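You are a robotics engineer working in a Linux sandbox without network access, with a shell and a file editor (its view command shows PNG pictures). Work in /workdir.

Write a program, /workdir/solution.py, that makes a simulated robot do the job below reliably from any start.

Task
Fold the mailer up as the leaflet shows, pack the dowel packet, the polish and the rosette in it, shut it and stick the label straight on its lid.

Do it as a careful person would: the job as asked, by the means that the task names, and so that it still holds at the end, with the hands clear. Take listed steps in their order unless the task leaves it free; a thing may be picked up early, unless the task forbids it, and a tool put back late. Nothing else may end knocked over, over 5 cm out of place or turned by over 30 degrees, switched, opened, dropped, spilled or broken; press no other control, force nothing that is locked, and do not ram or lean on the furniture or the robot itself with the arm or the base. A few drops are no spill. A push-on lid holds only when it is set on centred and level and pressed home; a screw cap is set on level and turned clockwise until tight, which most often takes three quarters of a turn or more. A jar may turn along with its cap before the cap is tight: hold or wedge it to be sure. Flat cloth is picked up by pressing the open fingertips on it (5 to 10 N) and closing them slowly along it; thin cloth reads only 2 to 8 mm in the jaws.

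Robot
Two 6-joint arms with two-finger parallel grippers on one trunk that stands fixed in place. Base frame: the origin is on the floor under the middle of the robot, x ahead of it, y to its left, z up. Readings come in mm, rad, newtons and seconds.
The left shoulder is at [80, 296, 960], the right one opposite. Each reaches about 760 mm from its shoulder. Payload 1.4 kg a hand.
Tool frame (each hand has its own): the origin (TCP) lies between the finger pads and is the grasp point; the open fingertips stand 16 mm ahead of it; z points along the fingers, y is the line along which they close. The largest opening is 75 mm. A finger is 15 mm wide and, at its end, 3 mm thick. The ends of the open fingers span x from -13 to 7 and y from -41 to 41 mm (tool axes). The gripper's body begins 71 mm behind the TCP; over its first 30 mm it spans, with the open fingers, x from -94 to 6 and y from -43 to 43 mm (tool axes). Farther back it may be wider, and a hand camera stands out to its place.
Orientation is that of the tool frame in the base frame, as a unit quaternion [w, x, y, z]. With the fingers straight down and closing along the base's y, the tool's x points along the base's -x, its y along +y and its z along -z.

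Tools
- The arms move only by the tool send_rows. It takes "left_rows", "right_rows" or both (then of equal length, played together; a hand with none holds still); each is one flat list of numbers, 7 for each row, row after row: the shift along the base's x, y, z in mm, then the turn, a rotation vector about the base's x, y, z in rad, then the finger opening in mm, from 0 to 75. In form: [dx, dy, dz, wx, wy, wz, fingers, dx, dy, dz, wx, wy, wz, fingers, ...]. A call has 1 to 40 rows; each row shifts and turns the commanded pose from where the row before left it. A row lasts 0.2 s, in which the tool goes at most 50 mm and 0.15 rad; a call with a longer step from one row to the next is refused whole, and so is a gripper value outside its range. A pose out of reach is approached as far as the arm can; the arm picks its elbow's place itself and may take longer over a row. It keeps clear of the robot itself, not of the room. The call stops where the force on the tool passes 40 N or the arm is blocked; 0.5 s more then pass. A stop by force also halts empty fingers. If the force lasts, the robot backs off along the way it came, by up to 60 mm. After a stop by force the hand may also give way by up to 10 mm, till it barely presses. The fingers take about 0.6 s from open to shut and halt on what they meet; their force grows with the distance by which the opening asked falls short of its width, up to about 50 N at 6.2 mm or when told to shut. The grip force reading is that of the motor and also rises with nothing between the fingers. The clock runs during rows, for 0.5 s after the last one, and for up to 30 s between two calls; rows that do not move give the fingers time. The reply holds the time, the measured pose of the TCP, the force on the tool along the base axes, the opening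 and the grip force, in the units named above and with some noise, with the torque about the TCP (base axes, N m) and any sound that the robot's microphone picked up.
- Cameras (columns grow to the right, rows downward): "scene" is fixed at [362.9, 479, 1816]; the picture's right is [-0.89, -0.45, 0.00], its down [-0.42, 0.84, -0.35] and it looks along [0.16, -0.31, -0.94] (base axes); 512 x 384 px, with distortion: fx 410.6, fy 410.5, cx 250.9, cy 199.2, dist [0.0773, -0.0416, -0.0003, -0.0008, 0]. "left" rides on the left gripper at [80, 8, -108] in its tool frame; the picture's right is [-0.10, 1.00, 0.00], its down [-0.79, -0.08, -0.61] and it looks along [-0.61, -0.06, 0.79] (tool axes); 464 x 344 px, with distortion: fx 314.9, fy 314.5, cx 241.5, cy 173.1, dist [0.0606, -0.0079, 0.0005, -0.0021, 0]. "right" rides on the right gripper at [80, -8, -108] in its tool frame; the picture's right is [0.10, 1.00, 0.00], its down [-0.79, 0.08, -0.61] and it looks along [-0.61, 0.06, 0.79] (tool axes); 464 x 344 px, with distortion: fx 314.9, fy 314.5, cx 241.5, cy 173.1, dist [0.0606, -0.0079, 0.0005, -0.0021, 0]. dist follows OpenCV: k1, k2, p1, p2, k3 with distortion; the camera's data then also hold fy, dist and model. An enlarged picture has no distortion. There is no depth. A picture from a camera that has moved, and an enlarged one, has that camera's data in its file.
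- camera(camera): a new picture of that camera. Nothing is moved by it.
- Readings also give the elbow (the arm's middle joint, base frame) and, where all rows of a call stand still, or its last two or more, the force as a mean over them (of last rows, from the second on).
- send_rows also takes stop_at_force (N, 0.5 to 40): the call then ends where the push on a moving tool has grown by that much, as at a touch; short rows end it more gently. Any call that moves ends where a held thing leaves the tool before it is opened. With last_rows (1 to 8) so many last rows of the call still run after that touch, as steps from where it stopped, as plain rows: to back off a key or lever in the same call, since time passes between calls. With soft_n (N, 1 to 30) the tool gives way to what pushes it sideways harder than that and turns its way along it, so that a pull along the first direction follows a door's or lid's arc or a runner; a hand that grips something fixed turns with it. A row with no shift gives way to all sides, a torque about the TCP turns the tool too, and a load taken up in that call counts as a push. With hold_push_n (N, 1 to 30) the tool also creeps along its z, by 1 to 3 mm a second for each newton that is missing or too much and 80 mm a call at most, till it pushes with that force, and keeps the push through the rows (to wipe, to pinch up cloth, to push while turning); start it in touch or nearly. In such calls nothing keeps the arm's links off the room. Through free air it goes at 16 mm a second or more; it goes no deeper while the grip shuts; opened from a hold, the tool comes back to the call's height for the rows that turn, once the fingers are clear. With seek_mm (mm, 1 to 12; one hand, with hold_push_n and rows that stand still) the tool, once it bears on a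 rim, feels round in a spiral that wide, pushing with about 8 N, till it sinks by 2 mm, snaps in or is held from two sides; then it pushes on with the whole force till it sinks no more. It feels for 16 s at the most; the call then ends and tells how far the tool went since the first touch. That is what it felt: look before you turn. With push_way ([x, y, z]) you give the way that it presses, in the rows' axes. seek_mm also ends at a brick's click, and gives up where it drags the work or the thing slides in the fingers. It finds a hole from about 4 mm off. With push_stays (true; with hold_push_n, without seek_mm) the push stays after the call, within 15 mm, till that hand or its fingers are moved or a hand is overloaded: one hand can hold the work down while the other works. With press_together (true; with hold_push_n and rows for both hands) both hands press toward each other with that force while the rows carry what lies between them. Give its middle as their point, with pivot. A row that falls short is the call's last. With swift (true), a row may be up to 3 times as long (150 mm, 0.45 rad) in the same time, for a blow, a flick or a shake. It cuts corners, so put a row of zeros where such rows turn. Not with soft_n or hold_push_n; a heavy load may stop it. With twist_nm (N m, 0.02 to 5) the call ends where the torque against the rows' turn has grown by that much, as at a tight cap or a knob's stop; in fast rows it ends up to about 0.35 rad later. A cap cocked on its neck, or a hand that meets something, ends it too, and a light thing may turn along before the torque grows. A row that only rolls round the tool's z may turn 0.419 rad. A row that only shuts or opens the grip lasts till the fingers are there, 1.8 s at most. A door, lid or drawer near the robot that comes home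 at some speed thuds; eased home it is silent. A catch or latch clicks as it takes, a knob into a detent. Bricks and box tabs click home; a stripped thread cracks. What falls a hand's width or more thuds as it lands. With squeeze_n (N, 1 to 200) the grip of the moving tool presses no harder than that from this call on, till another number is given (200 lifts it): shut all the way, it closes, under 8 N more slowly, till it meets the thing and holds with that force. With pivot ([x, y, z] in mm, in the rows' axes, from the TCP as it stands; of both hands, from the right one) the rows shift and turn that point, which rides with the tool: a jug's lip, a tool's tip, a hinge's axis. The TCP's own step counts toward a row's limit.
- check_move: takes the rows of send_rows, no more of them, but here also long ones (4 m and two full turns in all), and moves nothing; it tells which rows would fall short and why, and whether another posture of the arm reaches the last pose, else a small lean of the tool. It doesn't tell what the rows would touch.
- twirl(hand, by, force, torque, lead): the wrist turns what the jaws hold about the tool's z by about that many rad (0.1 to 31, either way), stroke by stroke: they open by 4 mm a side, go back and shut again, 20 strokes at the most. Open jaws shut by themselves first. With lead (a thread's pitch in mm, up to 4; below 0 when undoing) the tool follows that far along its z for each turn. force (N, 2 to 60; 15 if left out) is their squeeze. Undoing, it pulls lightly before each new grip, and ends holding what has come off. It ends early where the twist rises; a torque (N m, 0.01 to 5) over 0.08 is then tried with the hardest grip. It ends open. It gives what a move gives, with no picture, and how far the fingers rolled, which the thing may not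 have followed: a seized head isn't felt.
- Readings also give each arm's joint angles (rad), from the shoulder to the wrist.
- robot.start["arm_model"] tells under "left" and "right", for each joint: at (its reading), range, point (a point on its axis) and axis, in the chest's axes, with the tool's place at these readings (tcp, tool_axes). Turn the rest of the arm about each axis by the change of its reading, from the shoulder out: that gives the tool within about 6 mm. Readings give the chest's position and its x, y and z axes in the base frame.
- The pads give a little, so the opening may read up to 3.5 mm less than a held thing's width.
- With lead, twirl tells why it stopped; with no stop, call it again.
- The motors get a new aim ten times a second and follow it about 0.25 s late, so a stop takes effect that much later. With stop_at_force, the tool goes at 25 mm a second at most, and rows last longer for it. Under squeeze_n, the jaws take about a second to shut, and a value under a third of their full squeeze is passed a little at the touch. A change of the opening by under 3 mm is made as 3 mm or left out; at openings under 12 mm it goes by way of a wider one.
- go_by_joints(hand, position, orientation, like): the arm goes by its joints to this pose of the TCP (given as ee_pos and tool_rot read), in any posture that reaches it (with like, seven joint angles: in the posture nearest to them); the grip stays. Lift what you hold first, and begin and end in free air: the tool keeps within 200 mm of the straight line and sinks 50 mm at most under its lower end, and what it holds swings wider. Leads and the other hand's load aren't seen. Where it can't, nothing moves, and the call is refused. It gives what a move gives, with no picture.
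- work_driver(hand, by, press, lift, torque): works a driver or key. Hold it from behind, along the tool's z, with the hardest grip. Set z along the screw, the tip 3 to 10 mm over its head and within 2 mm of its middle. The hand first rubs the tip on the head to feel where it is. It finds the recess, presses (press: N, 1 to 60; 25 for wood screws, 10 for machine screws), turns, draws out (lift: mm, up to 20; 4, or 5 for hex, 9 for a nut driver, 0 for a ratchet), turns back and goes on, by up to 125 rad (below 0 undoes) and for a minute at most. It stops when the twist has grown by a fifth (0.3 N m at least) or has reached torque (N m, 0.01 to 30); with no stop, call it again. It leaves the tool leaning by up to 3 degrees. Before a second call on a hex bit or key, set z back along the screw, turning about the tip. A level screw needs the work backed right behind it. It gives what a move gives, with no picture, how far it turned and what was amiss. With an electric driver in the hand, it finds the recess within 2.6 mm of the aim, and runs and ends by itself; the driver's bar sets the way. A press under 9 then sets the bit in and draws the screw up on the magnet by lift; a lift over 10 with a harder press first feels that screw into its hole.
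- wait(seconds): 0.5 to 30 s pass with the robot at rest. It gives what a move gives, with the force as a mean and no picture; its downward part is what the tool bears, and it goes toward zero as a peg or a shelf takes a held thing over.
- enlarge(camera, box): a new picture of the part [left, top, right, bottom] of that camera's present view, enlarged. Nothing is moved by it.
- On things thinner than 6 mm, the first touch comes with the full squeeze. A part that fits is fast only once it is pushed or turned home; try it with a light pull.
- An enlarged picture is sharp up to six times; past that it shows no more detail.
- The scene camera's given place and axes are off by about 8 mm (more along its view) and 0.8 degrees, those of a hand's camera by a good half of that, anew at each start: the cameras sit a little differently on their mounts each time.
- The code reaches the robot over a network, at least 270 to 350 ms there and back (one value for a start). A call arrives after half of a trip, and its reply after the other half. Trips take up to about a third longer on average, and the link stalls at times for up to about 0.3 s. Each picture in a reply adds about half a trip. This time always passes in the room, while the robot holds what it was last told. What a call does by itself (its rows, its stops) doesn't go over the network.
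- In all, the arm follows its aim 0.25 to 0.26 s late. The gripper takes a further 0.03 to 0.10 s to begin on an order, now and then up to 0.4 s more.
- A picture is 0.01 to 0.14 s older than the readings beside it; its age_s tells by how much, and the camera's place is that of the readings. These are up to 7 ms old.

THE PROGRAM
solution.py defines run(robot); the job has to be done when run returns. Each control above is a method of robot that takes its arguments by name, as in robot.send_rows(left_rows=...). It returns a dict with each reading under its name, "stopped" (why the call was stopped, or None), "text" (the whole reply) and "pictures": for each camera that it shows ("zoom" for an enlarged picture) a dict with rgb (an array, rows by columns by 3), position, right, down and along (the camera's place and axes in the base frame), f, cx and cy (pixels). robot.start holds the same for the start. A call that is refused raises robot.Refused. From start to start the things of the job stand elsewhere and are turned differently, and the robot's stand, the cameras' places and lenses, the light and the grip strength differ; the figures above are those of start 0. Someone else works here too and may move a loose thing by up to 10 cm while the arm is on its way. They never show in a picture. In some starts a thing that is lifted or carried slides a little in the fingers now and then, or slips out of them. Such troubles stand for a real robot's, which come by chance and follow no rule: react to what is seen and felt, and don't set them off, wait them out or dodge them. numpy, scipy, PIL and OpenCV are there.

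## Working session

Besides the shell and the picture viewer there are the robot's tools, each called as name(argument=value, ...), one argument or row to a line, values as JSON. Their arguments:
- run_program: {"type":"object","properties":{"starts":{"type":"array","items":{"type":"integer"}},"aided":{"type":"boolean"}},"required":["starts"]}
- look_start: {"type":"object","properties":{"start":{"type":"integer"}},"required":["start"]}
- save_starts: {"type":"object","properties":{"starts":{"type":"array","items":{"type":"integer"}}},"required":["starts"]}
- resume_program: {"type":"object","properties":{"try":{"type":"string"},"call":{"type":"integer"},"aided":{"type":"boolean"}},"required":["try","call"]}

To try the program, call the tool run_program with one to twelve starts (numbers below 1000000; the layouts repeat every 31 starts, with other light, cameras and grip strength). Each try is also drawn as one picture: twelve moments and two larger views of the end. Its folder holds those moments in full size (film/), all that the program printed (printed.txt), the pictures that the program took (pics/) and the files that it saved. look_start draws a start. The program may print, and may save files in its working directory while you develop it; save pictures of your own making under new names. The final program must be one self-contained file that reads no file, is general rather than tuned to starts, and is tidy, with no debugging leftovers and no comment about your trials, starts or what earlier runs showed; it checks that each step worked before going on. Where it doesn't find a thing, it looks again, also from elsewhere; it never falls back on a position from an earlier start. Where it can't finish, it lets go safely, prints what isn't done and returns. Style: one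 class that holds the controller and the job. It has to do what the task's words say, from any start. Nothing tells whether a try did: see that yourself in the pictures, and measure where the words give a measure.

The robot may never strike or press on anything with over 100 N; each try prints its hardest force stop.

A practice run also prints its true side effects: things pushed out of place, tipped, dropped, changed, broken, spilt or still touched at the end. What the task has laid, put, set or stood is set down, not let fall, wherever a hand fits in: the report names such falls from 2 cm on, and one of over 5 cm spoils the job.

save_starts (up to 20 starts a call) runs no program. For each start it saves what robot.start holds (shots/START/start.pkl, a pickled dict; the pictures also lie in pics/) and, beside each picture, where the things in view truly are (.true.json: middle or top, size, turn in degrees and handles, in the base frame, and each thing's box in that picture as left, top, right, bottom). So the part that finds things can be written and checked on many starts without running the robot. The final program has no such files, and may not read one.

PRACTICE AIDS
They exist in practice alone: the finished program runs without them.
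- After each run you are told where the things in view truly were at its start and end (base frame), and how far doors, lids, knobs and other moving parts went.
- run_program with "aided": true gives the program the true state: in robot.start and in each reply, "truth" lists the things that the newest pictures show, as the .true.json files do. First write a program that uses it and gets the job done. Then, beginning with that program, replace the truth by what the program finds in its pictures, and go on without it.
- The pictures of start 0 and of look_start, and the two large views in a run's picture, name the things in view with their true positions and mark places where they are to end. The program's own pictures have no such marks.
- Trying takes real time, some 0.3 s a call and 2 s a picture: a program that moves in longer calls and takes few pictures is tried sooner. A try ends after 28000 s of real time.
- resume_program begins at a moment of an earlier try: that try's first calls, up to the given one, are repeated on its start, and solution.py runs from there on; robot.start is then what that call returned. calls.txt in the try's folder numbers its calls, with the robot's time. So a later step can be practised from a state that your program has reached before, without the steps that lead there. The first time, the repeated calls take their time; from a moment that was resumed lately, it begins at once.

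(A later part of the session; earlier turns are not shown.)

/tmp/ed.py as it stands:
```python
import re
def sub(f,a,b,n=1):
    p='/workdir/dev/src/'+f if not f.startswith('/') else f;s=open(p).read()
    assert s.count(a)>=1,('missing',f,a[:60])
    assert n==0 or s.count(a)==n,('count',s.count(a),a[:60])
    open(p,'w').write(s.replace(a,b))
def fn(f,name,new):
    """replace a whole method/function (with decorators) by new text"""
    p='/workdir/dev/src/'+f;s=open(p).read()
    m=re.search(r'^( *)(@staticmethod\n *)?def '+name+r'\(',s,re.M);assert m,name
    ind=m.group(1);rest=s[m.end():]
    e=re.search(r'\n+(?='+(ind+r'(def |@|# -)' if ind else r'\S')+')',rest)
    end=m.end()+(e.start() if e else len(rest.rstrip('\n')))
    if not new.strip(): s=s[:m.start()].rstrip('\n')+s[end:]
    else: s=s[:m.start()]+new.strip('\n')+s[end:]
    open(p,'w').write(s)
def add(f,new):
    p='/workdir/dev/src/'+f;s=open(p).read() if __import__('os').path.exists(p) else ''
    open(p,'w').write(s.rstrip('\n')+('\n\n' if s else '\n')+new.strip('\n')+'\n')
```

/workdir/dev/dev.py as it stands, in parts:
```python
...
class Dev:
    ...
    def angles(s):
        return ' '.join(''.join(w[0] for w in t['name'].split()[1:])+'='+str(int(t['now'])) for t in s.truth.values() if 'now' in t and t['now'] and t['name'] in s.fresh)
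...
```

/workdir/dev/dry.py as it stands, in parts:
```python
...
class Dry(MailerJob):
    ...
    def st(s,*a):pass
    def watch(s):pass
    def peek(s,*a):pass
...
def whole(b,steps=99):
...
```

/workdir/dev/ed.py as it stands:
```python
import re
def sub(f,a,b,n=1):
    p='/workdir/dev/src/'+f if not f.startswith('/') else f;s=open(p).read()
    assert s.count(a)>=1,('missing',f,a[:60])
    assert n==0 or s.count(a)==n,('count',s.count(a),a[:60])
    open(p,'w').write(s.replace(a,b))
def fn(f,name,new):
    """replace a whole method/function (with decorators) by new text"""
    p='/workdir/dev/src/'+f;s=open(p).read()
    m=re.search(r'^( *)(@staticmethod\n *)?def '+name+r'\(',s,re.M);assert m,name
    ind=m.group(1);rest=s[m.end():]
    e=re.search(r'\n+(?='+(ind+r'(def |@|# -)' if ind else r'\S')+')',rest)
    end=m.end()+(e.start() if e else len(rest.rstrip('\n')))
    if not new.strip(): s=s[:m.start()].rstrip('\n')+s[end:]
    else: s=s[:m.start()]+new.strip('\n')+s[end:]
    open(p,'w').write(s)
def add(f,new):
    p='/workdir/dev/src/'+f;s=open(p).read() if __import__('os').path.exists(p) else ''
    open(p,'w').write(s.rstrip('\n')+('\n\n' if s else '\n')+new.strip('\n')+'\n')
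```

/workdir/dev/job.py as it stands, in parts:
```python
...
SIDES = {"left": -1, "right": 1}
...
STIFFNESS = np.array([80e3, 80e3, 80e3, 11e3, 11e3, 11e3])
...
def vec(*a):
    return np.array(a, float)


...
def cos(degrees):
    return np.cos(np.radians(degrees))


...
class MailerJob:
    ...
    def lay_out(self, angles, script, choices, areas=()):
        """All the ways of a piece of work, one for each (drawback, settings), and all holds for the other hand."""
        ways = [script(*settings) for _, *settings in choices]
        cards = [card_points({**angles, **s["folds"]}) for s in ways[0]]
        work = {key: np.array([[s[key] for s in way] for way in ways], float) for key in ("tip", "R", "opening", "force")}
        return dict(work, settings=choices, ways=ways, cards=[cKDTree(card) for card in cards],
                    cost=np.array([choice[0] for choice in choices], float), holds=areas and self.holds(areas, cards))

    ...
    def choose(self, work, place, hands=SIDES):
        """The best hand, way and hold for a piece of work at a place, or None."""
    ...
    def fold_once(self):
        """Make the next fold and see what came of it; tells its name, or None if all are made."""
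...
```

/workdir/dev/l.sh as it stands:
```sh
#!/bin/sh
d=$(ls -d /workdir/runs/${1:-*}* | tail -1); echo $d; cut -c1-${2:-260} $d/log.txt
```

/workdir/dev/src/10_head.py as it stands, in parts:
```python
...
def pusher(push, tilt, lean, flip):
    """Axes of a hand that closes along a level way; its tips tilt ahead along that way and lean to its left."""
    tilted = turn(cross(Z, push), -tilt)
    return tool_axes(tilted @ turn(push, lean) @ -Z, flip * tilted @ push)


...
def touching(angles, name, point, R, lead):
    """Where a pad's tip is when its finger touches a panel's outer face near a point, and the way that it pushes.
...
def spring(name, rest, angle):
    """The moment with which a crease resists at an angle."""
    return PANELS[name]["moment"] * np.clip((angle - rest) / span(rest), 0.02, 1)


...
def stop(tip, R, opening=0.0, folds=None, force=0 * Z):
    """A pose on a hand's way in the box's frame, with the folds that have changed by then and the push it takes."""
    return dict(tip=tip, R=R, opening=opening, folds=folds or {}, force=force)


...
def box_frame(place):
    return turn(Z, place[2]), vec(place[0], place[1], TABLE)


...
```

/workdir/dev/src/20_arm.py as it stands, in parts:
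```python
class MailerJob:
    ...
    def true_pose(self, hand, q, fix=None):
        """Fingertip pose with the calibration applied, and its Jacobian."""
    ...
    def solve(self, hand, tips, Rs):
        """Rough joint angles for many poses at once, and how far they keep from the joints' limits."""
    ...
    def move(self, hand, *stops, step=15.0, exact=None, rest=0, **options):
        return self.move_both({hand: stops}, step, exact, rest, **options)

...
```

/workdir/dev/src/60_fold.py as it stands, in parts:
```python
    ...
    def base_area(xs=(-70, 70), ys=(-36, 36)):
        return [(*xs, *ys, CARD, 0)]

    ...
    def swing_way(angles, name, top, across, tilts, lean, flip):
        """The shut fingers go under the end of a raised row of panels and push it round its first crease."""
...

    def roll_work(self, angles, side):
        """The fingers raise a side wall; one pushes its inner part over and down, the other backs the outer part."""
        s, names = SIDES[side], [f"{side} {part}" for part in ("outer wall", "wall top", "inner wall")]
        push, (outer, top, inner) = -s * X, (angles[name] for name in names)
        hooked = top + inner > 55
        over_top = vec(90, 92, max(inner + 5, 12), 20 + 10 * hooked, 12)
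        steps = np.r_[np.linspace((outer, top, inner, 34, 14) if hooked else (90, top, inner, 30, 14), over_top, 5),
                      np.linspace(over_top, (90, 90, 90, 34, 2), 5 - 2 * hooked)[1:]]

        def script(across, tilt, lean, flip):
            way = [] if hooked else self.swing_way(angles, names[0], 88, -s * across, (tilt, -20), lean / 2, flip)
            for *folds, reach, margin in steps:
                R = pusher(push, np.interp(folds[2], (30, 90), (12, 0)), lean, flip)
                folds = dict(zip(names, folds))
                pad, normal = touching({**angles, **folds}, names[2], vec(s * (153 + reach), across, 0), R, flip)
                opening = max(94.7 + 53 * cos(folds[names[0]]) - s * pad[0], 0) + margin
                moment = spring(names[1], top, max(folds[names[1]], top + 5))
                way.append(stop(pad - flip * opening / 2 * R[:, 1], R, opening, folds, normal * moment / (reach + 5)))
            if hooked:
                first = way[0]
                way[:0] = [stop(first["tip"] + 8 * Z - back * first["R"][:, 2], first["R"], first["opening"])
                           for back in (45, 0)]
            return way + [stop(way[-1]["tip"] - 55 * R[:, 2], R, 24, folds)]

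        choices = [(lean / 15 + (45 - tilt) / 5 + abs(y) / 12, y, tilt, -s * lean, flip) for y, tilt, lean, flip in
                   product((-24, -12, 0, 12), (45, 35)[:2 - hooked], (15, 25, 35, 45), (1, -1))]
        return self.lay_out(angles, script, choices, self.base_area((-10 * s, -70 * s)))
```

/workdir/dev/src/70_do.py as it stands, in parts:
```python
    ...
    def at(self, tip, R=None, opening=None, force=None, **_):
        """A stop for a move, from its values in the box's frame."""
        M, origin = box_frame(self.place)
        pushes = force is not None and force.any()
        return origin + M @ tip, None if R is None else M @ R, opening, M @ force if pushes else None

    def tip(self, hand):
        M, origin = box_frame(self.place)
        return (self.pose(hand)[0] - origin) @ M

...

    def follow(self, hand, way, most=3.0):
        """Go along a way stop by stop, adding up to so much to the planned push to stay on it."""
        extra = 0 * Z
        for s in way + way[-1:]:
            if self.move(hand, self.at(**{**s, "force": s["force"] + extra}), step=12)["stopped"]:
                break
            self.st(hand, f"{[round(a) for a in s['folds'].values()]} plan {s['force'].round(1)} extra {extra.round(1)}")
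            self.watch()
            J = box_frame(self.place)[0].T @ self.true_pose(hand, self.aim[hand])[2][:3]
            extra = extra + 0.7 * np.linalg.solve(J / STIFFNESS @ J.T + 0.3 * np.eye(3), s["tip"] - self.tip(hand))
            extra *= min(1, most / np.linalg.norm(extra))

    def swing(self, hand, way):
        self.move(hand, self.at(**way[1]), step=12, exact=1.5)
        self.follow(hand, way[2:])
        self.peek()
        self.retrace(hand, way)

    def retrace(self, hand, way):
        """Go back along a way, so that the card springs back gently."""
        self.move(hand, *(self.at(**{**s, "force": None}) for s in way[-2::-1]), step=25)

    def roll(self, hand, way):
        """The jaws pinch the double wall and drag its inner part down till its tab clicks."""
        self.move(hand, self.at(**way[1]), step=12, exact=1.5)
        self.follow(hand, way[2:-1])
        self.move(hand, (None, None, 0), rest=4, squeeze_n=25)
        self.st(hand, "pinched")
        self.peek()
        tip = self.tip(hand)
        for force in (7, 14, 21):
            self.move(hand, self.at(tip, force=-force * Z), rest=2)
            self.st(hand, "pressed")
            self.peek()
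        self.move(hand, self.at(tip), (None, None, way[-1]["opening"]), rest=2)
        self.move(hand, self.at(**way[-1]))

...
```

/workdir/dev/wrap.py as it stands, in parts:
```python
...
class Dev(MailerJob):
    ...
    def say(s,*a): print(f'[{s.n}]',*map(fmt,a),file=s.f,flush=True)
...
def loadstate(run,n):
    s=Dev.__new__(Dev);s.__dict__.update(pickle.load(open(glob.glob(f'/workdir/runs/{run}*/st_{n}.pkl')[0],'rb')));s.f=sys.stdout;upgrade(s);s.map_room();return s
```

```bash
cd /workdir/dev; cat > /tmp/e1.py <<'E'
from ed import *
fn('60_fold.py','roll_work','''
    def roll_work(self, angles, side):
        """The fingers raise a side wall; one pushes its inner part over and down, the other backs the outer part."""
        s, names = SIDES[side], [f"{side} {part}" for part in ("outer wall", "wall top", "inner wall")]
        push, (outer, top, inner) = -s * X, (angles[name] for name in names)
        hooked = top + inner > 55
        # The two upper creases' angles, the pad's distance from the last one, the hand's tilt, room for the other pad.
        marks = [(top, inner, 34, 25, 1), ((top + 90) / 2, (inner + 90) / 2, 30, 15, 1)] if hooked else [
            (top, inner, 30, 12, 14), (92, inner + 12, 20, 12, 10)]
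        steps = np.r_[np.linspace(*marks, 5 - hooked), np.linspace(marks[1], (90, 90, 30, 0, 2), 5 - hooked)[1:]]

        def raising(across, tilt, lean, flip):
            way = []
            for angle in np.linspace(outer - 3, 90, 5):
                R = pusher(push, np.interp(angle, (50, 90), (tilt - 10, 25)), lean, flip)
                pad, normal = touching({**angles, names[0]: angle}, names[0], vec(s * 130, across, 0), R, -flip)
                way.append(stop(pad + flip * 36 * R[:, 1], R, 72, {names[0]: angle}, normal * spring(names[0], outer, angle) / 40))
            first = way[0]
            return [stop(first["tip"] - 8 * push - back * first["R"][:, 2], first["R"], 72) for back in (50, 0)] + way

        def script(across, tilt, lean, flip):
            way = raising(across, tilt, lean, flip) if hooked else self.swing_way(
                angles, names[0], 88, -s * across, (tilt, -20), lean / 2, flip)
            for *folds, reach, tilt, margin in steps:
                R, folds = pusher(push, tilt, lean, flip), dict(zip(names, (90, *folds)))
                pad, normal = touching({**angles, **folds}, names[2], vec(s * (153 + reach), across, 0), R, flip)
                opening = (max(94.7 - s * pad[0], 0) + margin) / cos(tilt)
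                moment = spring(names[1], top, max(folds[names[1]], top + 5))
                way.append(stop(pad - flip * opening / 2 * R[:, 1], R, opening, folds, normal * moment / (reach + 5)))
            return way + [stop(way[-1]["tip"] - 55 * R[:, 2], R, 24, folds)]

        choices = [(lean / 15 + (45 - tilt) / 5 + abs(y) / 12, y, tilt, -s * lean, flip) for y, tilt, lean, flip in
                   product((-24, -12, 0, 12), (45, 35), (15, 25, 35, 45), (1, -1))]
        return self.lay_out(angles, script, choices, self.base_area((-10 * s, -70 * s)))
''')
fn('70_do.py','follow','''
    def follow(self, hand, way, most=3.0):
        """Go along a way stop by stop, adding up to so much to the planned push; tells how many stops were reached."""
        extra = 0 * Z
        for i, s in enumerate(way + way[-1:]):
            stopped = self.move(hand, self.at(**{**s, "force": s["force"] + extra}), step=12)["stopped"]
            self.st(hand, f"{[round(a) for a in s['folds'].values()]} plan {s['force'].round(1)} extra {extra.round(1)}")
            self.watch()
            lag = s["tip"] - self.tip(hand)
            if stopped or np.linalg.norm(lag) > 17:
                return min(i, len(way))
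            J = box_frame(self.place)[0].T @ self.true_pose(hand, self.aim[hand])[2][:3]
            extra = extra + 0.7 * np.linalg.solve(J / STIFFNESS @ J.T + 0.3 * np.eye(3), lag)
            extra *= min(1, most / np.linalg.norm(extra))
        return len(way)
''')
fn('70_do.py','swing','''
    def swing(self, hand, way):
        self.move(hand, self.at(**way[1]), step=12, exact=1.5)
        reached = self.follow(hand, way[2:])
        self.peek()
        self.retrace(hand, way[:reached + 3])
''')
sub('70_do.py','''        self.follow(hand, way[2:-1])
''','''        reached = self.follow(hand, way[2:-1])
        if reached < len(way) - 4:
            return self.retrace(hand, way[:reached + 3])
''')
E
PYTHONPATH=. python3 /tmp/e1.py; sh build.sh; cat > /tmp/d1.py <<'E'
import sys; sys.path.insert(0,'/workdir/dev')
from dry import *
b=Dry(loadstate('060',846),quiet=False)
w=b.roll_work(b.angles,'left');p=b.choose(w,b.place);print(p['settings'],p['score'])
for s in p['way']: print(s['tip'].round(),round(s['opening']),[round(a) for a in s['folds'].values()],s['force'].round(1))
E
python3 /tmp/d1.py;  cd ..; cat > solution.py <<'E'
import sys; sys.path.insert(0,'/workdir/dev')
from exp import *
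def run(robot):
    b=Dev(robot,('060',846))
    try:
        b.watching=1;b.fold_once()
    except Exception: b.say(traceback.format_exc())
E
```

```text
(3.666666666666667, -24, 45, 25, -1) -5.652031467992329
[-123.  -45.   86.] 72 [] [0. 0. 0.]
[-97. -24.  49.] 72 [] [0. 0. 0.]
[-89. -24.  49.] 72 [51] [0. 0. 0.]
[-82. -24.  52.] 72 [60] [0.3 0.  0.1]
[-76. -24.  53.] 72 [70] [0.7 0.  0.2]
[-70. -24.  54.] 72 [80] [1.1 0.  0.2]
[-63. -24.  54.] 72 [90] [1.6 0.  0. ]
[-76. -24.  48.] 43 [90, 22, 80] [-0.1  0.  -0.3]
[-77. -24.  42.] 40 [90, 34, 82] [-0.4  0.  -0.7]
[-79. -24.  37.] 36 [90, 45, 84] [-1.1  0.  -1.3]
[-81. -24.  33.] 30 [90, 56, 85] [-1.6  0.  -1.3]
[-84. -24.  29.] 25 [90, 67, 87] [-1.9  0.  -0.9]
[-87. -24.  26.] 19 [90, 79, 88] [-2.   0.  -0.5]
[-91. -24.  25.] 12 [90, 90, 90] [-2.1  0.  -0. ]
[-91. -47.  74.] 24 [90, 90, 90] [0. 0. 0.]
```

resume_program(
  try="060_start20",
  call=846,
  aided=true,
)

```text
start 20: the program ran to its end; ended at 2381 s after 57 calls; force stops 0; side effects: none; picture: runs/061_start20/film.png
truly, at the start (base frame, mm): mailer middle [453.0, 93.0, 741.0], turned -108.0 degrees; dowel packet middle [427.0, -198.0, 750.0], turned 113.0 degrees; mailer inside top [456.0, 92.0, 743.0], turned -108.0 degrees; polish middle [323.0, -365.0, 749.0], turned -75.0 degrees; rosette middle [418.0, -281.0, 749.0], turned 3.0 degrees; label middle [587.0, -159.0, 815.0], turned -59.0 degrees; mailer right front ear middle [346.0, 10.0, 741.0], turned to -0.0 degrees (shut 90.0, open 0.0); mailer front wall middle [378.0, 117.0, 741.0], turned to 0.0 degrees (shut 90.0, open 0.0); mailer right outer wall middle [416.0, -21.0, 741.0], turned to -0.0 degrees (shut 90.0, open 0.0); mailer right wall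 top middle [407.0, -49.0, 741.0], turned to -0.0 degrees (shut 90.0, open 0.0); mailer right inner wall middle [398.0, -77.0, 741.0], turned to 0.0 degrees (shut 90.0, open 0.0); mailer left front ear middle [413.0, 224.0, 741.0], turned to -0.0 degrees (shut 90.0, open 0.0); mailer right back ear middle [492.0, -37.0, 741.0], turned to 0.0 degrees (shut 90.0, open 0.0); mailer back wall middle [527.0, 70.0, 741.0], turned to -0.0 degrees (shut 90.0, open 0.0); mailer left outer wall middle [489.0, 208.0, 741.0], turned to -0.0 degrees (shut 90.0, open 0.0); label feeder middle [624.0, -137.0, 777.0], turned -59.0 degrees
truly, at the end (base frame, mm): mailer middle [371.0, 44.0, 741.0], turned -95.0 degrees; dowel packet middle [427.0, -198.0, 750.0], turned 113.0 degrees; mailer inside top [375.0, 43.0, 743.0], turned -95.0 degrees; polish middle [323.0, -365.0, 749.0], turned -75.0 degrees; rosette middle [418.0, -281.0, 749.0], turned 3.0 degrees; label middle [587.0, -159.0, 815.0], turned -59.0 degrees; mailer left lid wing middle [426.0, 140.0, 845.0], turned to 9.5 degrees (shut 90.0, open 0.0); mailer left wall top middle [382.0, 169.0, 787.0], turned to 31.4 degrees (shut 90.0, open 0.0); mailer left inner wall middle [380.0, 146.0, 801.0], turned to 71.5 degrees (shut 90.0, open 0.0); mailer left outer wall middle [380.0, 153.0, 763.0], turned to 52.6 degrees (shut 90.0, open 0.0); mailer left front ear middle [347.0, 137.0, 769.0], turned to 88.4 degrees (shut 90.0, open 0.0); mailer tuck flap middle [415.0, 40.0, 917.0], turned to 1.0 degrees (shut 90.0, open 0.0); mailer lid middle [421.0, 39.0, 844.0], turned to 6.9 degrees (shut 90.0, open 0.0); mailer front wall middle [317.0, 48.0, 768.0], turned to 83.1 degrees (shut 90.0, open 0.0); mailer back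 wall middle [424.0, 39.0, 768.0], turned to 87.6 degrees (shut 90.0, open 0.0); glide packet middle [500.0, 390.0, 750.0], turned -86.0 degrees
truly, parts that move: mailer right front ear turns from 90 (shut) to 0 (open) degrees: -0 at the start, -0 to 76.5 on the way, 76.5 at the end; mailer front wall turns from 90 (shut) to 0 (open) degrees: 0 at the start, 0 to 92.6 on the way, 83.1 at the end; mailer right outer wall turns from 90 (shut) to 0 (open) degrees: -0 at the start, -0 to -0 on the way, 0 at the end; mailer right wall top turns from 90 (shut) to 0 (open) degrees: -0 at the start, -0 to 0.3 on the way, 0.2 at the end; mailer right inner wall turns from 90 (shut) to 0 (open) degrees: 0 at the start, 0 to 0.1 on the way, 0.1 at the end; mailer left front ear turns from 90 (shut) to 0 (open) degrees: -0 at the start, -0 to 92.5 on the way, 88.4 at the end; mailer right back ear turns from 90 (shut) to 0 (open) degrees: 0 at the start, 0 to 93.1 on the way, 93.1 at the end; mailer back wall turns from 90 (shut) to 0 (open) degrees: -0 at the start, -0 to 92.6 on the way, 87.6 at the end
```

```bash
cd /workdir; sh dev/l.sh
```

```text
/workdir/runs/061_start20
[846] fold roll the left outer wall -5.7
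[846] plan left (3.666666666666667, -24, 45, 25, -1) -5.7 [41.5, 10.3, 6.9] [-0.5, 0.3, -0.8] [0.1, -0.9, -0.3] 0.0 15.0
[850] refine right [2.5, 1.5, 1.1] 101.5 162
[852] hold r tipM [43.4, 1.0, -1.1] err [1.8, -9.4, -7.9] rerr 1.8 F [-1.3, -0.0, 14.7] g 0.0
[854] refine left [0.0, -1.8, 0.2] 81.6 199
[858] [51] plan [0. 0. 0.] extra [0. 0. 0.] l tipM [-89.2, -22.4, 49.5] err [-0.1, 1.6, 0.8] rerr 0.3 F [0.2, -0.6, -0.7] g 71.6
[859]  rfe=76 fw=83 lfe=92 rbe=93 bw=87 low=52 lwt=29 liw=69 lbe=88 | in ([375.0, 43.0, 743.0], -95.0)
[860] [60] plan [0.3 0.  0.1] extra [ 0.  -0.1 -0.1] l tipM [-82.3, -24.7, 50.5] err [0.1, -0.7, -1.4] rerr 0.2 F [-0.0, -0.8, -1.7] g 71.6
[861]  rfe=76 fw=83 lfe=92 rbe=93 bw=87 low=57 lwt=29 liw=69 lbe=88 | in ([375.0, 43.0, 743.0], -95.0)
[862] [70] plan [0.7 0.  0.2] extra [-0.3 -0.3  0.5] l tipM [-76.7, -25.0, 51.8] err [-0.3, -1.0, -1.7] rerr 0.3 F [-1.3, -0.2, -1.9] g 71.6
[863]  rfe=76 fw=83 lfe=92 rbe=93 bw=87 low=66 lwt=29 liw=69 lbe=88 | in ([375.0, 43.0, 743.0], -95.0)
[864] [80] plan [1.1 0.  0.2] extra [-0.5 -0.5  1.1] l tipM [-70.3, -25.1, 52.8] err [-0.4, -1.1, -1.2] rerr 0.1 F [-1.0, 0.7, -1.8] g 71.6
[865]  rfe=76 fw=83 lfe=92 rbe=93 bw=87 low=75 lwt=29 liw=69 lbe=88 | in ([375.0, 43.0, 743.0], -95.0)
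[866] [90] plan [1.6 0.  0. ] extra [-0.6 -0.5  1.4] l tipM [-64.1, -25.1, 52.7] err [-0.8, -1.1, -0.8] rerr 0.2 F [-1.9, 0.4, -2.5] g 71.9
[867]  rfe=76 fw=83 lfe=92 rbe=93 bw=87 low=84 lwt=29 liw=69 lbe=88 | in ([375.0, 43.0, 743.0], -95.0)
[868] [90, 22, 80] plan [-0.1  0.  -0.3] extra [-0.5 -0.4  1.4] l tipM [-80.3, -24.8, 47.8] err [-4.2, -0.8, -0.2] rerr 0.7 F [-0.5, 0.7, 0.7] g 45.0
[869]  rfe=76 fw=83 lfe=92 rbe=93 bw=87 low=81 lwt=32 liw=77 lbe=88 | in ([375.0, 43.0, 743.0], -95.0)
[870] [90, 34, 82] plan [-0.4  0.  -0.7] extra [0.6 0.1 0.4] l tipM [-78.7, -23.9, 42.2] err [-1.5, 0.1, 0.3] rerr 0.4 F [-1.5, -0.8, 1.2] g 39.1
[871]  rfe=76 fw=83 lfe=92 rbe=93 bw=87 low=84 lwt=36 liw=82 lbe=88 | in ([375.0, 43.0, 743.0], -95.0)
[872] [90, 45, 84] plan [-1.1  0.  -1.3] extra [ 1.   0.2 -0. ] l tipM [-80.7, -23.4, 35.8] err [-1.8, 0.6, -1.0] rerr 0.7 F [-1.4, -1.5, 0.5] g 35.0
[873]  rfe=76 fw=83 lfe=88 rbe=93 bw=87 low=83 lwt=41 liw=91 lbe=88 | in ([375.0, 43.0, 743.0], -95.0)
[874] [90, 56, 85] plan [-1.6  0.  -1.3] extra [1.2 0.  0.4] l tipM [-82.3, -23.3, 33.6] err [-1.1, 0.7, 0.8] rerr 0.3 F [-0.6, -1.2, 1.8] g 29.1
[875]  rfe=76 fw=83 lfe=88 rbe=93 bw=87 low=85 lwt=43 liw=98 lbe=89 | in ([375.0, 43.0, 743.0], -95.0)
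[876] [90, 67, 87] plan [-1.9  0.  -0.9] extra [ 1.5  0.1 -0.1] l tipM [-84.0, -23.0, 30.1] err [-0.1, 1.0, 1.0] rerr 0.4 F [-0.8, -1.1, 1.0] g 23.6
[877]  rfe=76 fw=83 lfe=89 rbe=93 bw=87 low=87 lwt=47 liw=105 lbe=89 | in ([375.0, 43.0, 743.0], -95.0)
[878] [90, 79, 88] plan [-2.   0.  -0.5] extra [ 1.6  0.2 -0.5] l tipM [-86.1, -22.6, 27.5] err [1.0, 1.4, 1.1] rerr 0.8 F [-0.1, -1.4, 2.6] g 17.1
[879]  rfe=76 fw=83 lfe=89 rbe=93 bw=87 low=89 lwt=50 liw=114 lbe=89 | in ([375.0, 43.0, 743.0], -95.0)
[880] [90, 90, 90] plan [-2.1  0.  -0. ] extra [ 1.5  0.2 -0.8] l tipM [-88.9, -22.4, 26.5] err [1.8, 1.6, 1.9] rerr 0.7 F [-0.3, -1.3, 1.0] g 10.5
[881]  rfe=76 fw=83 lfe=89 rbe=93 bw=87 low=90 lwt=55 liw=120 lbe=90 | in ([375.0, 43.0, 743.0], -95.0)
[882] [90, 90, 90] plan [-2.1  0.  -0. ] extra [ 1.4  0.3 -1.4] l tipM [-91.1, -21.4, 26.4] err [-0.4, 2.6, 1.7] rerr 0.5 F [1.5, -0.1, 1.6] g 10.5
[883]  rfe=76 fw=83 lfe=89 rbe=93 bw=87 low=90 lwt=55 liw=120 lbe=90 | in ([375.0, 43.0, 743.0], -95.0)
[884] pinched l tipM [-89.6, -22.2, 26.4] err [1.1, 1.8, 1.7] rerr 0.5 F [1.0, 1.3, 3.0] g 8.4
[885] peek rfe=76 fw=83 lfe=89 rbe=93 bw=87 low=90 lwt=58 liw=120 lbe=89 | in ([375.0, 43.0, 743.0], -95.0)
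[886] pressed l tipM [-89.7, -23.4, 25.6] err [-0.1, -1.2, -0.8] rerr 0.2 F [0.6, -2.8, 7.5] g 8.4
[887] peek rfe=76 fw=83 lfe=89 rbe=93 bw=87 low=90 lwt=59 liw=120 lbe=89 | in ([375.0, 43.0, 743.0], -95.0)
[888] pressed l tipM [-90.3, -25.5, 24.5] err [-0.7, -3.3, -1.9] rerr 0.6 F [0.2, 0.7, 15.6] g 8.4
[889] peek rfe=76 fw=83 lfe=89 rbe=93 bw=87 low=90 lwt=59 liw=120 lbe=89 | in ([375.0, 43.0, 743.0], -95.0)
[890] TEXT left hand out of reach, approached as far as the arm can: row 1 (row 1: the arm would meet the robot's body; short by 14.0 mm and 0.035 rad)
[890] pressed l tipM [-92.0, -27.2, 22.7] err [0.0, 0.0, 0.0] rerr 0.0 F [0.2, 1.1, 19.1] g 8.4
[891] peek rfe=76 fw=83 lfe=89 rbe=93 bw=87 low=90 lwt=59 liw=119 lbe=89 | in ([375.0, 43.0, 743.0], -95.0)
[896] MARK done t 2354.3
[899] match 1 93.3 362.4 ['left wall top', 'left inner wall']
[901] match 2 79.1 500.2 ['left wall top', 'left inner wall']
[903] match 3 78.8 622.6 ['left wall top', 'left inner wall']
[903] seen [370.5, 41.9, -95.4] fw=83 bw=88 l=9 lfe=103 rfe=79 lbe=99 rbe=95 lw=12 low=53 lwt=51 liw=51 | true fw=83 lfe=88 bw=87 low=52 lwt=31 liw=71 lbe=88 lw=9 l=6 t=1 (([375.0, 43.0, 743.0], -95.0), ([371.0, 44.0, 741.0], -95.0)) 9.0
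[903] MARK roll the left outer wall t 2380.1
```

```bash
cd /workdir/dev; cat > /tmp/e1.py <<'E'
from ed import *
sub('70_do.py','for force in (7, 14, 21):','for force in (7,):')
sub('60_fold.py','(92, inner + 12, 20, 12, 10)]','(95, inner + 10, 17, 12, 10)]')
sub('60_fold.py','(top, inner, 30, 12, 14), ','(top, inner, 24, 12, 14), ')
E
PYTHONPATH=. python3 /tmp/e1.py; sh build.sh; cat > /tmp/d1.py <<'E'
import sys; sys.path.insert(0,'/workdir/dev')
from dry import *
b=Dry(loadstate('061',903),quiet=False)
SIDES.pop('left');SIDES['left']=-1
b.angles.update({'left wall top':31,'left inner wall':71,'left front ear':89,'left back ear':89,'lid':7,'back wall':87})
whole(b,2)
E
python3 /tmp/d1.py;  cd ..; cat > solution.py <<'E'
import sys; sys.path.insert(0,'/workdir/dev')
from exp import *
def run(robot):
    b=Dev(robot,('061',903))
    SIDES.pop('left');SIDES['left']=-1
    b.angles.update({'left wall top':31,'left inner wall':71,'left front ear':89,'left back ear':89,'lid':7,'back wall':87})
    try:
        b.fold_once();b.watching=1;b.fold_once()
    except Exception: b.say(traceback.format_exc())
E
```

```text
    fold lift the right outer wall -1.7
    plan right (1.5, 27, -12, 1) -1.7 [-31.6, -7.6, 6.1] [0.3, 0.4, -0.9] [-0.3, 0.9, 0.3] 0.0 19.0
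  ltrow:r -2    fold roll the right outer wall None
    best 102.5 2 40
    target [430.5, 116.9, 249.6] ('right', 6, array([ 430.52449051,  116.93609424, -110.43447386]))
    plan right (6.0, 12, 35, -45, -1) -13.0 [-33.6, -2.0, 7.8] [0.2, 0.6, -0.7] [-0.9, 0.5, 0.1] 0.0 15.0
  rtrow:r -13 @1[431, 117, -110]  | 207s cpu 18
```

resume_program(
  try="061_start20",
  call=903,
  aided=true,
)

```text
start 20: the program ran to its end; ended at 2561 s after 58 calls; force stops 0; side effects: none; picture: runs/062_start20/film.png
truly, at the start (base frame, mm): mailer middle [453.0, 93.0, 741.0], turned -108.0 degrees; dowel packet middle [427.0, -198.0, 750.0], turned 113.0 degrees; mailer inside top [456.0, 92.0, 743.0], turned -108.0 degrees; polish middle [323.0, -365.0, 749.0], turned -75.0 degrees; rosette middle [418.0, -281.0, 749.0], turned 3.0 degrees; label middle [587.0, -159.0, 815.0], turned -59.0 degrees; mailer right front ear middle [346.0, 10.0, 741.0], turned to -0.0 degrees (shut 90.0, open 0.0); mailer front wall middle [378.0, 117.0, 741.0], turned to 0.0 degrees (shut 90.0, open 0.0); mailer right outer wall middle [416.0, -21.0, 741.0], turned to -0.0 degrees (shut 90.0, open 0.0); mailer right wall top middle [407.0, -49.0, 741.0], turned to -0.0 degrees (shut 90.0, open 0.0); mailer right inner wall middle [398.0, -77.0, 741.0], turned to 0.0 degrees (shut 90.0, open 0.0); mailer left front ear middle [413.0, 224.0, 741.0], turned to -0.0 degrees (shut 90.0, open 0.0); mailer right back ear middle [492.0, -37.0, 741.0], turned to 0.0 degrees (shut 90.0, open 0.0); mailer back wall middle [527.0, 70.0, 741.0], turned to -0.0 degrees (shut 90.0, open 0.0); mailer left outer wall middle [489.0, 208.0, 741.0], turned to -0.0 degrees (shut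 90.0, open 0.0); label feeder middle [624.0, -137.0, 777.0], turned -59.0 degrees
truly, at the end (base frame, mm): mailer middle [371.0, 44.0, 741.0], turned -95.0 degrees; dowel packet middle [427.0, -198.0, 750.0], turned 113.0 degrees; mailer inside top [375.0, 44.0, 743.0], turned -95.0 degrees; polish middle [323.0, -365.0, 749.0], turned -75.0 degrees; rosette middle [418.0, -281.0, 749.0], turned 3.0 degrees; label middle [587.0, -159.0, 815.0], turned -59.0 degrees; hinge packet middle [455.0, 485.0, 749.0], turned -98.0 degrees; glide packet middle [500.0, 390.0, 750.0], turned -86.0 degrees
truly, parts that move: mailer right front ear turns from 90 (shut) to 0 (open) degrees: -0 at the start, -0 to 76.5 on the way, 76.5 at the end; mailer front wall turns from 90 (shut) to 0 (open) degrees: 0 at the start, 0 to 83.2 on the way, 82.7 at the end; mailer right outer wall turns from 90 (shut) to 0 (open) degrees: -0 at the start, -0 to 20.4 on the way, 4.1 at the end; mailer right wall top turns from 90 (shut) to 0 (open) degrees: -0 at the start, -0 to 17.9 on the way, 2.7 at the end; mailer right inner wall turns from 90 (shut) to 0 (open) degrees: 0 at the start, -1.3 to 13.9 on the way, -1.3 at the end; mailer left front ear turns from 90 (shut) to 0 (open) degrees: -0 at the start, -0 to 92.5 on the way, 88.4 at the end; mailer right back ear turns from 90 (shut) to 0 (open) degrees: 0 at the start, 0 to 93.1 on the way, 93.1 at the end; mailer back wall turns from 90 (shut) to 0 (open) degrees: -0 at the start, -0 to 87.9 on the way, 83.8 at the end
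```

```bash
cd /workdir; sh dev/l.sh - 2>/dev/null; sh dev/l.sh 062 200
```

```text
/workdir/runs/062_start20
[903] fold lift the right outer wall -1.7
[903] plan right (1.5, 27, -12, 1) -1.7 [-31.6, -7.6, 6.1] [0.3, 0.4, -0.9] [-0.3, 0.9, 0.3] 0.0 19.0
[907] refine left [-1.4, -1.6, -2.0] 48.6 78
[910] hold l tipM [-40.1, -15.9, -0.7] err [-8.5, -8.4, -6.8] rerr 2.1 F [-0.8, 0.2, 21.0] g 0.0
[912] refine right [-1.2, 0.7, -0.7] 83.8 136
[919] touch r tipM [176.5, -30.6, 1.8] err [4.3, -3.6, -2.8] rerr 1.2 F [-1.1, 0.4, 6.7] g 69.8
[920] loaded r tipM [164.9, -28.5, 3.6] err [-2.3, -1.5, 1.8] rerr 1.2 F [7.3, -2.5, 5.0] g 70.4
[921] up r tipM [141.2, -28.3, 67.7] err [-0.5, -1.3, -4.0] rerr 0.7 F [3.8, 0.3, 0.1] g 70.1
[922] peek rfe=76 fw=82 row=20 rwt=17 riw=13 lfe=88 bw=75 low=52 liw=71 lbe=88 | in ([375.0, 44.0, 743.0], -95.0)
[925] MARK done t 2455.2
[927] match 1 92.4 414.5 ['right outer wall']
[929] match 2 83.1 581.0 []
[929] seen [370.7, 42.5, -95.4] fw=83 bw=76 l=11 lfe=91 rfe=78 lbe=88 rbe=95 lw=8 low=53 row=4 lwt=30 liw=73 | true rfe=76 fw=82 row=4 rwt=2 riw=-1 rbe=93 bw=75 rw=0 l=9 t=1 (([375.0, 44.0, 743.0], -9
[929] MARK lift the right outer wall t 2471.3
[929] fold set the back wall upright 12.2
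[929] plan left (0.0, 'left', -10, 50, -1) 12.2 [58.0, -17.2, 4.0] [-0.1, 0.2, -1.0] [0.2, -1.0, -0.2] 0.0 15.0
[933] refine right [2.4, 1.2, 0.3] 101.8 148
[935] hold r tipM [59.9, -21.5, -0.4] err [2.0, -4.3, -4.4] rerr 1.4 F [-1.5, 1.5, 15.5] g 0.0
[938] refine left [-1.2, -0.6, -1.9] 99.1 184
[940] [73] plan [ 0.1 -0.4  0. ] extra [0. 0. 0.] l tipM [-107.3, 81.2, 108.9] err [0.4, -1.9, -2.3] rerr 0.8 F [-0.6, 2.7, 0.1] g 0.0
[941]  rfe=76 fw=82 row=4 rwt=2 rbe=93 bw=75 lwt=31 liw=71 lbe=88 lw=9 | in ([375.0, 44.0, 743.0], -95.0)
[942] [75] plan [ 0.1 -0.4  0. ] extra [-0.2  0.   0.4] l tipM [-107.5, 77.9, 111.9] err [0.0, -0.1, -0.6] rerr 0.7 F [-0.3, 2.1, -0.2] g 0.0
[943]  rfe=76 fw=82 row=4 rwt=2 rbe=93 bw=75 lwt=31 liw=71 lbe=88 lw=9 | in ([375.0, 44.0, 743.0], -95.0)
[944] [78] plan [ 0.1 -0.4  0. ] extra [-0.3 -0.   0.5] l tipM [-106.6, 70.4, 112.3] err [0.7, -1.7, -1.1] rerr 0.8 F [-0.2, 2.2, -0.2] g 0.0
[945]  rfe=76 fw=82 row=4 rwt=2 rbe=93 bw=77 lwt=31 liw=71 lbe=88 lw=9 | in ([375.0, 44.0, 743.0], -95.0)
[946] [80] plan [ 0.1 -0.4 -0. ] extra [-0.4  0.1  0.7] l tipM [-108.8, 67.9, 114.7] err [-1.6, 1.0, 0.6] rerr 0.8 F [0.2, 3.0, -0.6] g 0.0
[947]  rfe=76 fw=82 row=4 rwt=2 rbe=93 bw=78 lwt=31 liw=71 lbe=88 lw=9 | in ([375.0, 44.0, 743.0], -95.0)
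[948] [82] plan [ 0.1 -0.4 -0. ] extra [-0.1  0.1  0.5] l tipM [-105.3, 61.3, 114.8] err [1.8, -0.3, 0.2] rerr 0.7 F [-0.8, 2.4, -0.1] g 0.0
[949]  rfe=76 fw=82 row=4 rwt=2 rbe=93 bw=81 lwt=31 liw=71 lbe=88 lw=9 | in ([375.0, 44.0, 743.0], -95.0)
[950] [84] plan [ 0.1 -0.4 -0. ] extra [-0.4  0.1  0.6] l tipM [-105.5, 56.7, 114.7] err [1.5, 0.4, -0.1] rerr 0.9 F [-0.7, 1.8, -0.4] g 0.0
[951]  rfe=76 fw=82 row=4 rwt=2 rbe=93 bw=83 lwt=31 liw=71 lbe=88 lw=9 | in ([375.0, 44.0, 743.0], -95.0)
[952] [84] plan [ 0.1 -0.4 -0. ] extra [-0.8 -0.1  0.9] l tipM [-108.8, 57.1, 114.4] err [-1.8, 0.8, -0.4] rerr 1.0 F [-0.0, 1.5, 0.1] g 0.0
[953]  rfe=76 fw=82 row=4 rwt=2 rbe=93 bw=83 lwt=31 liw=71 lbe=88 lw=9 | in ([375.0, 44.0, 743.0], -95.0)
[954] peek rfe=76 fw=82 row=4 rwt=2 rbe=93 bw=83 lwt=31 liw=71 lbe=88 lw=9 | in ([375.0, 44.0, 743.0], -95.0)
[958] MARK done t 2549.9
[961] match 1 91.8 371.6 []
[961] seen [370.9, 42.1, -95.5] fw=83 bw=83 l=13 lfe=93 rfe=79 lbe=89 rbe=95 lw=10 low=52 row=5 lwt=33 liw=78 | true  (([375.0, 44.0, 743.0], -95.0), ([371.0, 44.0, 741.0], -95.0)) 1.0
[961] MARK set the back wall upright t 2560.8
```

```bash
cd /workdir; cat > solution.py <<'E'
import sys; sys.path.insert(0,'/workdir/dev')
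from exp import *
def run(robot):
    b=Dev(robot,('062',961))
    SIDES.pop('left');SIDES['left']=-1
    b.angles.update({'left wall top':31,'left inner wall':71,'lid':10})
    try:
        b.watching=1;b.fold_once()
    except Exception: b.say(traceback.format_exc())
E
```

```text
(no output)
```

resume_program(
  try="062_start20",
  call=961,
  aided=true,
)

```text
start 20: the program ran to its end; ended at 2747 s after 75 calls; force stops 0; side effects: none; picture: runs/063_start20/film.png
truly, at the start (base frame, mm): mailer middle [453.0, 93.0, 741.0], turned -108.0 degrees; dowel packet middle [427.0, -198.0, 750.0], turned 113.0 degrees; mailer inside top [456.0, 92.0, 743.0], turned -108.0 degrees; polish middle [323.0, -365.0, 749.0], turned -75.0 degrees; rosette middle [418.0, -281.0, 749.0], turned 3.0 degrees; label middle [587.0, -159.0, 815.0], turned -59.0 degrees; mailer right front ear middle [346.0, 10.0, 741.0], turned to -0.0 degrees (shut 90.0, open 0.0); mailer front wall middle [378.0, 117.0, 741.0], turned to 0.0 degrees (shut 90.0, open 0.0); mailer right outer wall middle [416.0, -21.0, 741.0], turned to -0.0 degrees (shut 90.0, open 0.0); mailer right wall top middle [407.0, -49.0, 741.0], turned to -0.0 degrees (shut 90.0, open 0.0); mailer right inner wall middle [398.0, -77.0, 741.0], turned to 0.0 degrees (shut 90.0, open 0.0); mailer left front ear middle [413.0, 224.0, 741.0], turned to -0.0 degrees (shut 90.0, open 0.0); mailer right back ear middle [492.0, -37.0, 741.0], turned to 0.0 degrees (shut 90.0, open 0.0); mailer back wall middle [527.0, 70.0, 741.0], turned to -0.0 degrees (shut 90.0, open 0.0); mailer left outer wall middle [489.0, 208.0, 741.0], turned to -0.0 degrees (shut 90.0, open 0.0); label feeder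 middle [624.0, -137.0, 777.0], turned -59.0 degrees
truly, at the end (base frame, mm): mailer middle [419.0, 90.0, 741.0], turned -72.0 degrees; dowel packet middle [427.0, -198.0, 750.0], turned 113.0 degrees; mailer inside top [423.0, 91.0, 743.0], turned -72.0 degrees; polish middle [323.0, -365.0, 749.0], turned -75.0 degrees; rosette middle [418.0, -281.0, 749.0], turned 3.0 degrees; label middle [587.0, -159.0, 815.0], turned -59.0 degrees; mailer right wall top middle [457.0, -29.0, 788.0], turned to 38.8 degrees (shut 90.0, open 0.0); mailer right inner wall middle [450.0, -5.0, 799.0], turned to 68.7 degrees (shut 90.0, open 0.0); mailer right lid wing middle [508.0, 12.0, 844.0], turned to 0.2 degrees (shut 90.0, open 0.0); mailer right outer wall middle [452.0, -14.0, 763.0], turned to 53.7 degrees (shut 90.0, open 0.0); mailer right front ear middle [414.0, -7.0, 771.0], turned to 87.8 degrees (shut 90.0, open 0.0); mailer right back ear middle [479.0, 14.0, 770.0], turned to 87.8 degrees (shut 90.0, open 0.0); label feeder middle [624.0, -137.0, 777.0], turned -59.0 degrees; mailer lid middle [477.0, 108.0, 844.0], turned to 8.5 degrees (shut 90.0, open 0.0); mailer tuck flap middle [478.0, 109.0, 916.0], turned to 1.0 degrees (shut 90.0, open 0.0); mailer front wall middle [365.0, 73.0, 767.0], turned to 78.4 degrees (shut 90.0, open 0.0)
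truly, parts that move: mailer right front ear turns from 90 (shut) to 0 (open) degrees: -0 at the start, -0 to 115.4 on the way, 87.8 at the end; mailer front wall turns from 90 (shut) to 0 (open) degrees: 0 at the start, 0 to 90.2 on the way, 78.4 at the end; mailer right outer wall turns from 90 (shut) to 0 (open) degrees: -0 at the start, -0 to 93.6 on the way, 53.7 at the end; mailer right wall top turns from 90 (shut) to 0 (open) degrees: -0 at the start, -0 to 73.8 on the way, 38.8 at the end; mailer right inner wall turns from 90 (shut) to 0 (open) degrees: 0 at the start, -1.3 to 116.8 on the way, 68.7 at the end; mailer left front ear turns from 90 (shut) to 0 (open) degrees: -0 at the start, -0 to 88.4 on the way, 88.4 at the end; mailer right back ear turns from 90 (shut) to 0 (open) degrees: 0 at the start, 0 to 106.8 on the way, 87.8 at the end; mailer back wall turns from 90 (shut) to 0 (open) degrees: -0 at the start, -0 to 87.6 on the way, 80.8 at the end
```

```bash
cd /workdir; sh dev/l.sh 063 200
```

```text
/workdir/runs/063_start20
[961] fold roll the right outer wall None
[961] best 174.4 3 40
[961] target [415.9, 87.1, -73.0] ('right', 5, array([415.91729603,  87.06360683, -72.98915022]))
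[964] refine right [3.6, 0.4, 1.2] 97.1 140
[966] taken r tipM [28.7, -49.5, 36.9] err [-1.3, 2.1, 0.9] rerr 0.5 F [-1.4, 1.8, 0.6] g 2.5
[967] slid r tipM [30.0, -49.2, 36.5] err [0.0, 2.4, 0.5] rerr 0.5 F [0.7, -2.1, -0.1] g 2.5
[968] slid r tipM [29.1, -50.0, 36.6] err [-0.9, 1.6, 0.6] rerr 0.6 F [1.2, -0.9, 0.3] g 2.5
[972] match 1 90.2 395.5 []
[972] seen [418.8, 87.5, -72.9] fw=84 bw=78 l=10 lfe=93 rfe=78 lbe=91 rbe=95 lw=10 low=52 row=6 lwt=33 liw=76 | true lwt=31 (([423.0, 91.0, 743.0], -72.0), ([420.0, 90.0, 741.0], -72.0)) 0.9
[972] MARK relocated t 2618.3
[972] plan right (7.0, -24, 35, -45, 1) -5.9 [-42.6, -14.1, 5.2] [0.3, 0.1, -0.9] [0.3, 0.9, 0.2] 0.0 15.0
[974] refine left [0.7, 0.1, 0.4] 64.5 121
[976] hold l tipM [-47.1, -16.6, 2.7] err [-4.6, -2.5, -2.6] rerr 1.0 F [-1.2, 1.0, 18.5] g 0.0
[978] refine right [-0.1, 1.6, -0.2] 95.2 151
[983] [0, 0, 5] plan [-0.  0.  0.] extra [0. 0. 0.] r tipM [200.3, -24.7, 3.7] err [8.6, -0.7, -0.9] rerr 1.1 F [4.0, 0.4, 2.2] g 0.0
[984]  fw=83 row=4 rwt=2 riw=-1 lfe=88 bw=77 low=48 lwt=31 liw=72 lbe=88 | in ([423.0, 91.0, 743.0], -72.0)
[985] [3, 3, 13] plan [-0.1  0.   0.4] extra [-1.7  0.7 -0.9] r tipM [199.8, -24.2, 4.4] err [8.2, -0.2, -4.1] rerr 1.2 F [5.4, -0.8, -1.4] g 0.0
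[986]  fw=83 row=4 rwt=2 riw=-1 lfe=88 bw=77 low=48 lwt=31 liw=72 lbe=88 | in ([423.0, 91.0, 743.0], -72.0)
[987] [5, 6, 23] plan [-0.5  0.   0.6] extra [-2.8  0.8 -0.6] r tipM [188.8, -23.9, 36.3] err [4.6, 0.1, -0.4] rerr 0.6 F [5.5, -1.9, 1.0] g 0.0
[988]  fw=83 row=9 rwt=15 riw=10 lfe=88 bw=77 low=48 lwt=31 liw=72 lbe=88 | in ([423.0, 92.0, 743.0], -72.0)
[989] [5, 6, 35] plan [-0.6  0.   0.5] extra [-2.8  0.9 -0.8] r tipM [171.2, -20.5, 56.5] err [-1.7, 3.6, 0.0] rerr 0.8 F [2.1, -0.6, -0.4] g 0.0
[990]  fw=83 row=23 rwt=18 riw=13 lfe=88 bw=77 low=48 lwt=31 liw=72 lbe=88 | in ([423.0, 92.0, 743.0], -72.0)
[991] [5, 6, 47] plan [-0.7  0.   0.4] extra [-2.1  0.1 -0.1] r tipM [149.4, -24.0, 73.5] err [-7.5, 0.0, -0.2] rerr 1.9 F [1.4, -0.1, -1.4] g 0.0
[992]  rfe=77 fw=82 row=43 rwt=14 riw=7 lfe=88 low=48 lwt=31 liw=72 lbe=88 | in ([423.0, 92.0, 743.0], -72.0)
[993] [5, 6, 60] plan [-0.7  0.   0.2] extra [-0.6 -0.5  0.8] r tipM [134.2, -24.5, 85.4] err [-3.7, -0.5, -1.2] rerr 1.0 F [1.2, -0.4, -1.3] g 0.0
[994]  rfe=81 fw=81 row=56 rwt=12 riw=5 lfe=88 low=48 lwt=31 liw=72 lbe=88 | in ([423.0, 92.0, 743.0], -72.0)
[995] [5, 6, 74] plan [-0.8  0.   0.1] extra [ 0.2 -0.8  1.5] r tipM [115.2, -25.0, 93.3] err [-1.0, -1.1, -1.4] rerr 0.7 F [1.2, -1.9, -0.3] g 0.0
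[996]  rfe=84 fw=81 row=70 rwt=11 riw=5 lfe=88 low=48 lwt=31 liw=72 lbe=88 | in ([423.0, 92.0, 743.0], -72.0)
[997] [5, 6, 88] plan [-0.8  0.  -0.1] extra [ 0.4 -0.8  1.9] r tipM [92.3, -23.0, 101.9] err [-0.6, 1.0, 4.3] rerr 0.4 F [1.1, -2.2, 0.4] g 0.0
[998]  rfe=88 fw=81 rwt=11 riw=5 lfe=88 bw=77 low=48 lwt=31 liw=72 lbe=88 | in ([423.0, 92.0, 743.0], -72.0)
[999] [90, 0, 0] plan [-0.9  0.   0. ] extra [ 0.2 -0.5  0.8] r tipM [105.8, -27.5, 78.4] err [0.4, -3.5, -5.5] rerr 1.2 F [0.3, 1.3, -1.2] g 14.6
[1000]  rfe=88 fw=81 row=85 rwt=9 riw=2 lfe=88 low=48 lwt=31 liw=72 lbe=88 | in ([423.0, 92.0, 743.0], -72.0)
[1001] [90, 24, 2] plan [-2.4  0.  -1.2] extra [ 0.5 -0.9  1.9] r tipM [96.7, -27.9, 78.1] err [-0.1, -3.9, -2.9] rerr 0.8 F [3.5, -3.4, 0.1] g 22.3
[1002]  rfe=106 fw=80 row=92 rwt=13 riw=5 lfe=88 low=48 lwt=31 liw=72 lbe=88 | in ([423.0, 92.0, 743.0], -72.0)
[1003] [90, 48, 5] plan [-1.7  0.  -2.3] extra [ 0.5 -0.5  1.8] r tipM [92.0, -26.1, 72.8] err [0.7, -2.1, -0.7] rerr 0.6 F [3.8, -2.2, 3.9] g 31.3
[1004]  rfe=114 fw=80 row=93 rwt=29 riw=10 lfe=88 low=48 lwt=31 liw=72 lbe=88 | in ([423.0, 92.0, 743.0], -72.0)
[1005] [90, 71, 8] plan [-0.6  0.  -3. ] extra [0.3 0.1 1.4] r tipM [93.1, -18.1, 67.2] err [5.4, 5.9, 4.3] rerr 1.6 F [3.6, -1.8, 3.4] g 37.2
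[1006]  rfe=115 fw=80 row=93 rwt=41 riw=10 lfe=88 low=48 lwt=31 liw=72 lbe=88 | in ([423.0, 92.0, 743.0], -72.0)
[1007] [90, 95, 10] plan [ 0.9  0.  -3.2] extra [-0.5 -0.2  0.8] r tipM [90.5, -15.2, 58.3] err [3.9, 8.8, 7.0] rerr 2.2 F [1.2, 0.6, 4.4] g 37.2
[1008]  rfe=115 fw=80 row=93 rwt=65 riw=9 lfe=88 rbe=106 low=48 liw=72 lbe=88 | in ([423.0, 92.0, 743.0], -72.0)
[1009] [90, 94, 30] plan [ 1.6  0.  -2.4] extra [-1.2 -0.6  0.1] r tipM [79.6, -15.1, 54.2] err [-5.1, 8.9, 9.9] rerr 2.5 F [1.1, -2.8, 4.9] g 37.2
[1010]  rfe=107 fw=80 row=92 rwt=73 riw=17 lfe=88 rbe=105 low=48 liw=72 lbe=88 | in ([423.0, 92.0, 743.0], -72.0)
[1011] [90, 92, 50] plan [ 2.   0.  -1.6] extra [-0.9 -0.9 -0.7] r tipM [78.9, -14.2, 47.2] err [-5.9, 9.8, 10.8] rerr 2.8 F [0.2, -0.6, 5.6] g 32.5
[1012]  rfe=104 fw=80 row=92 rwt=70 riw=42 lfe=88 rbe=103 low=48 liw=72 lbe=88 | in ([423.0, 92.0, 743.0], -72.0)
[1013] [90, 91, 70] plan [ 2.2  0.  -0.7] extra [-0.7 -1.2 -1.7] r tipM [81.9, -14.3, 39.2] err [-5.0, 9.7, 9.8] rerr 2.6 F [-1.2, 0.7, 4.8] g 23.6
[1014]  rfe=94 fw=80 row=90 rwt=67 riw=74 lfe=88 rbe=95 low=48 liw=72 lbe=88 | in ([423.0, 92.0, 743.0], -72.0)
[1015] [90, 90, 90] plan [ 2.1  0.  -0. ] extra [-0.5 -1.6 -2.5] r tipM [87.5, -14.8, 36.3] err [-3.2, 9.2, 11.7] rerr 2.6 F [0.5, -3.6, 8.7] g 12.7
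[1016]  rfe=89 fw=80 row=89 rwt=63 riw=105 lfe=88 rbe=89 low=48 liw=72 lbe=88 | in ([423.0, 92.0, 743.0], -72.0)
[1017] [90, 90, 90] plan [ 2.1  0.  -0. ] extra [-0.4 -0.7 -2.9] r tipM [90.9, -13.3, 33.6] err [0.2, 10.7, 8.9] rerr 2.6 F [-3.4, -0.3, 6.9] g 12.1
[1018]  rfe=89 fw=80 row=89 rwt=64 riw=108 lfe=88 rbe=89 low=48 liw=72 lbe=88 | in ([423.0, 92.0, 743.0], -72.0)
[1019] pinched r tipM [87.9, -14.1, 32.7] err [-2.9, 9.9, 8.1] rerr 2.4 F [0.4, 0.3, 4.4] g 8.4
[1020] peek rfe=89 fw=80 row=90 rwt=63 riw=116 lfe=88 rbe=89 low=48 liw=72 lbe=88 | in ([424.0, 92.0, 743.0], -72.0)
[1021] pressed r tipM [88.1, -16.0, 30.2] err [0.2, -2.0, -2.6] rerr 0.7 F [0.6, -4.4, 9.0] g 8.4
[1022] peek rfe=89 fw=80 row=90 rwt=62 riw=116 lfe=88 rbe=89 low=48 liw=72 lbe=88 | in ([424.0, 92.0, 743.0], -72.0)
[1027] MARK done t 2715.7
[1032] match 1 88.4 337.8 ['right wall top', 'right inner wall']
[1034] match 2 76.9 377.6 ['right wall top', 'right inner wall']
[1036] match 3 71.2 537.4 ['right wall top', 'right inner wall']
[1036] seen [418.7, 87.5, -73.1] fw=79 bw=81 l=10 lfe=90 rfe=82 lbe=88 rbe=95 lw=9 low=49 row=54 lwt=30 rwt=51 liw=74 riw=57 | true rfe=87 fw=78 row=53 rwt=38 riw=68 rbe=87 rw=0 l=8 t=1 (([423.0, 91.0
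[1036] MARK roll the right outer wall t 2746.9
```

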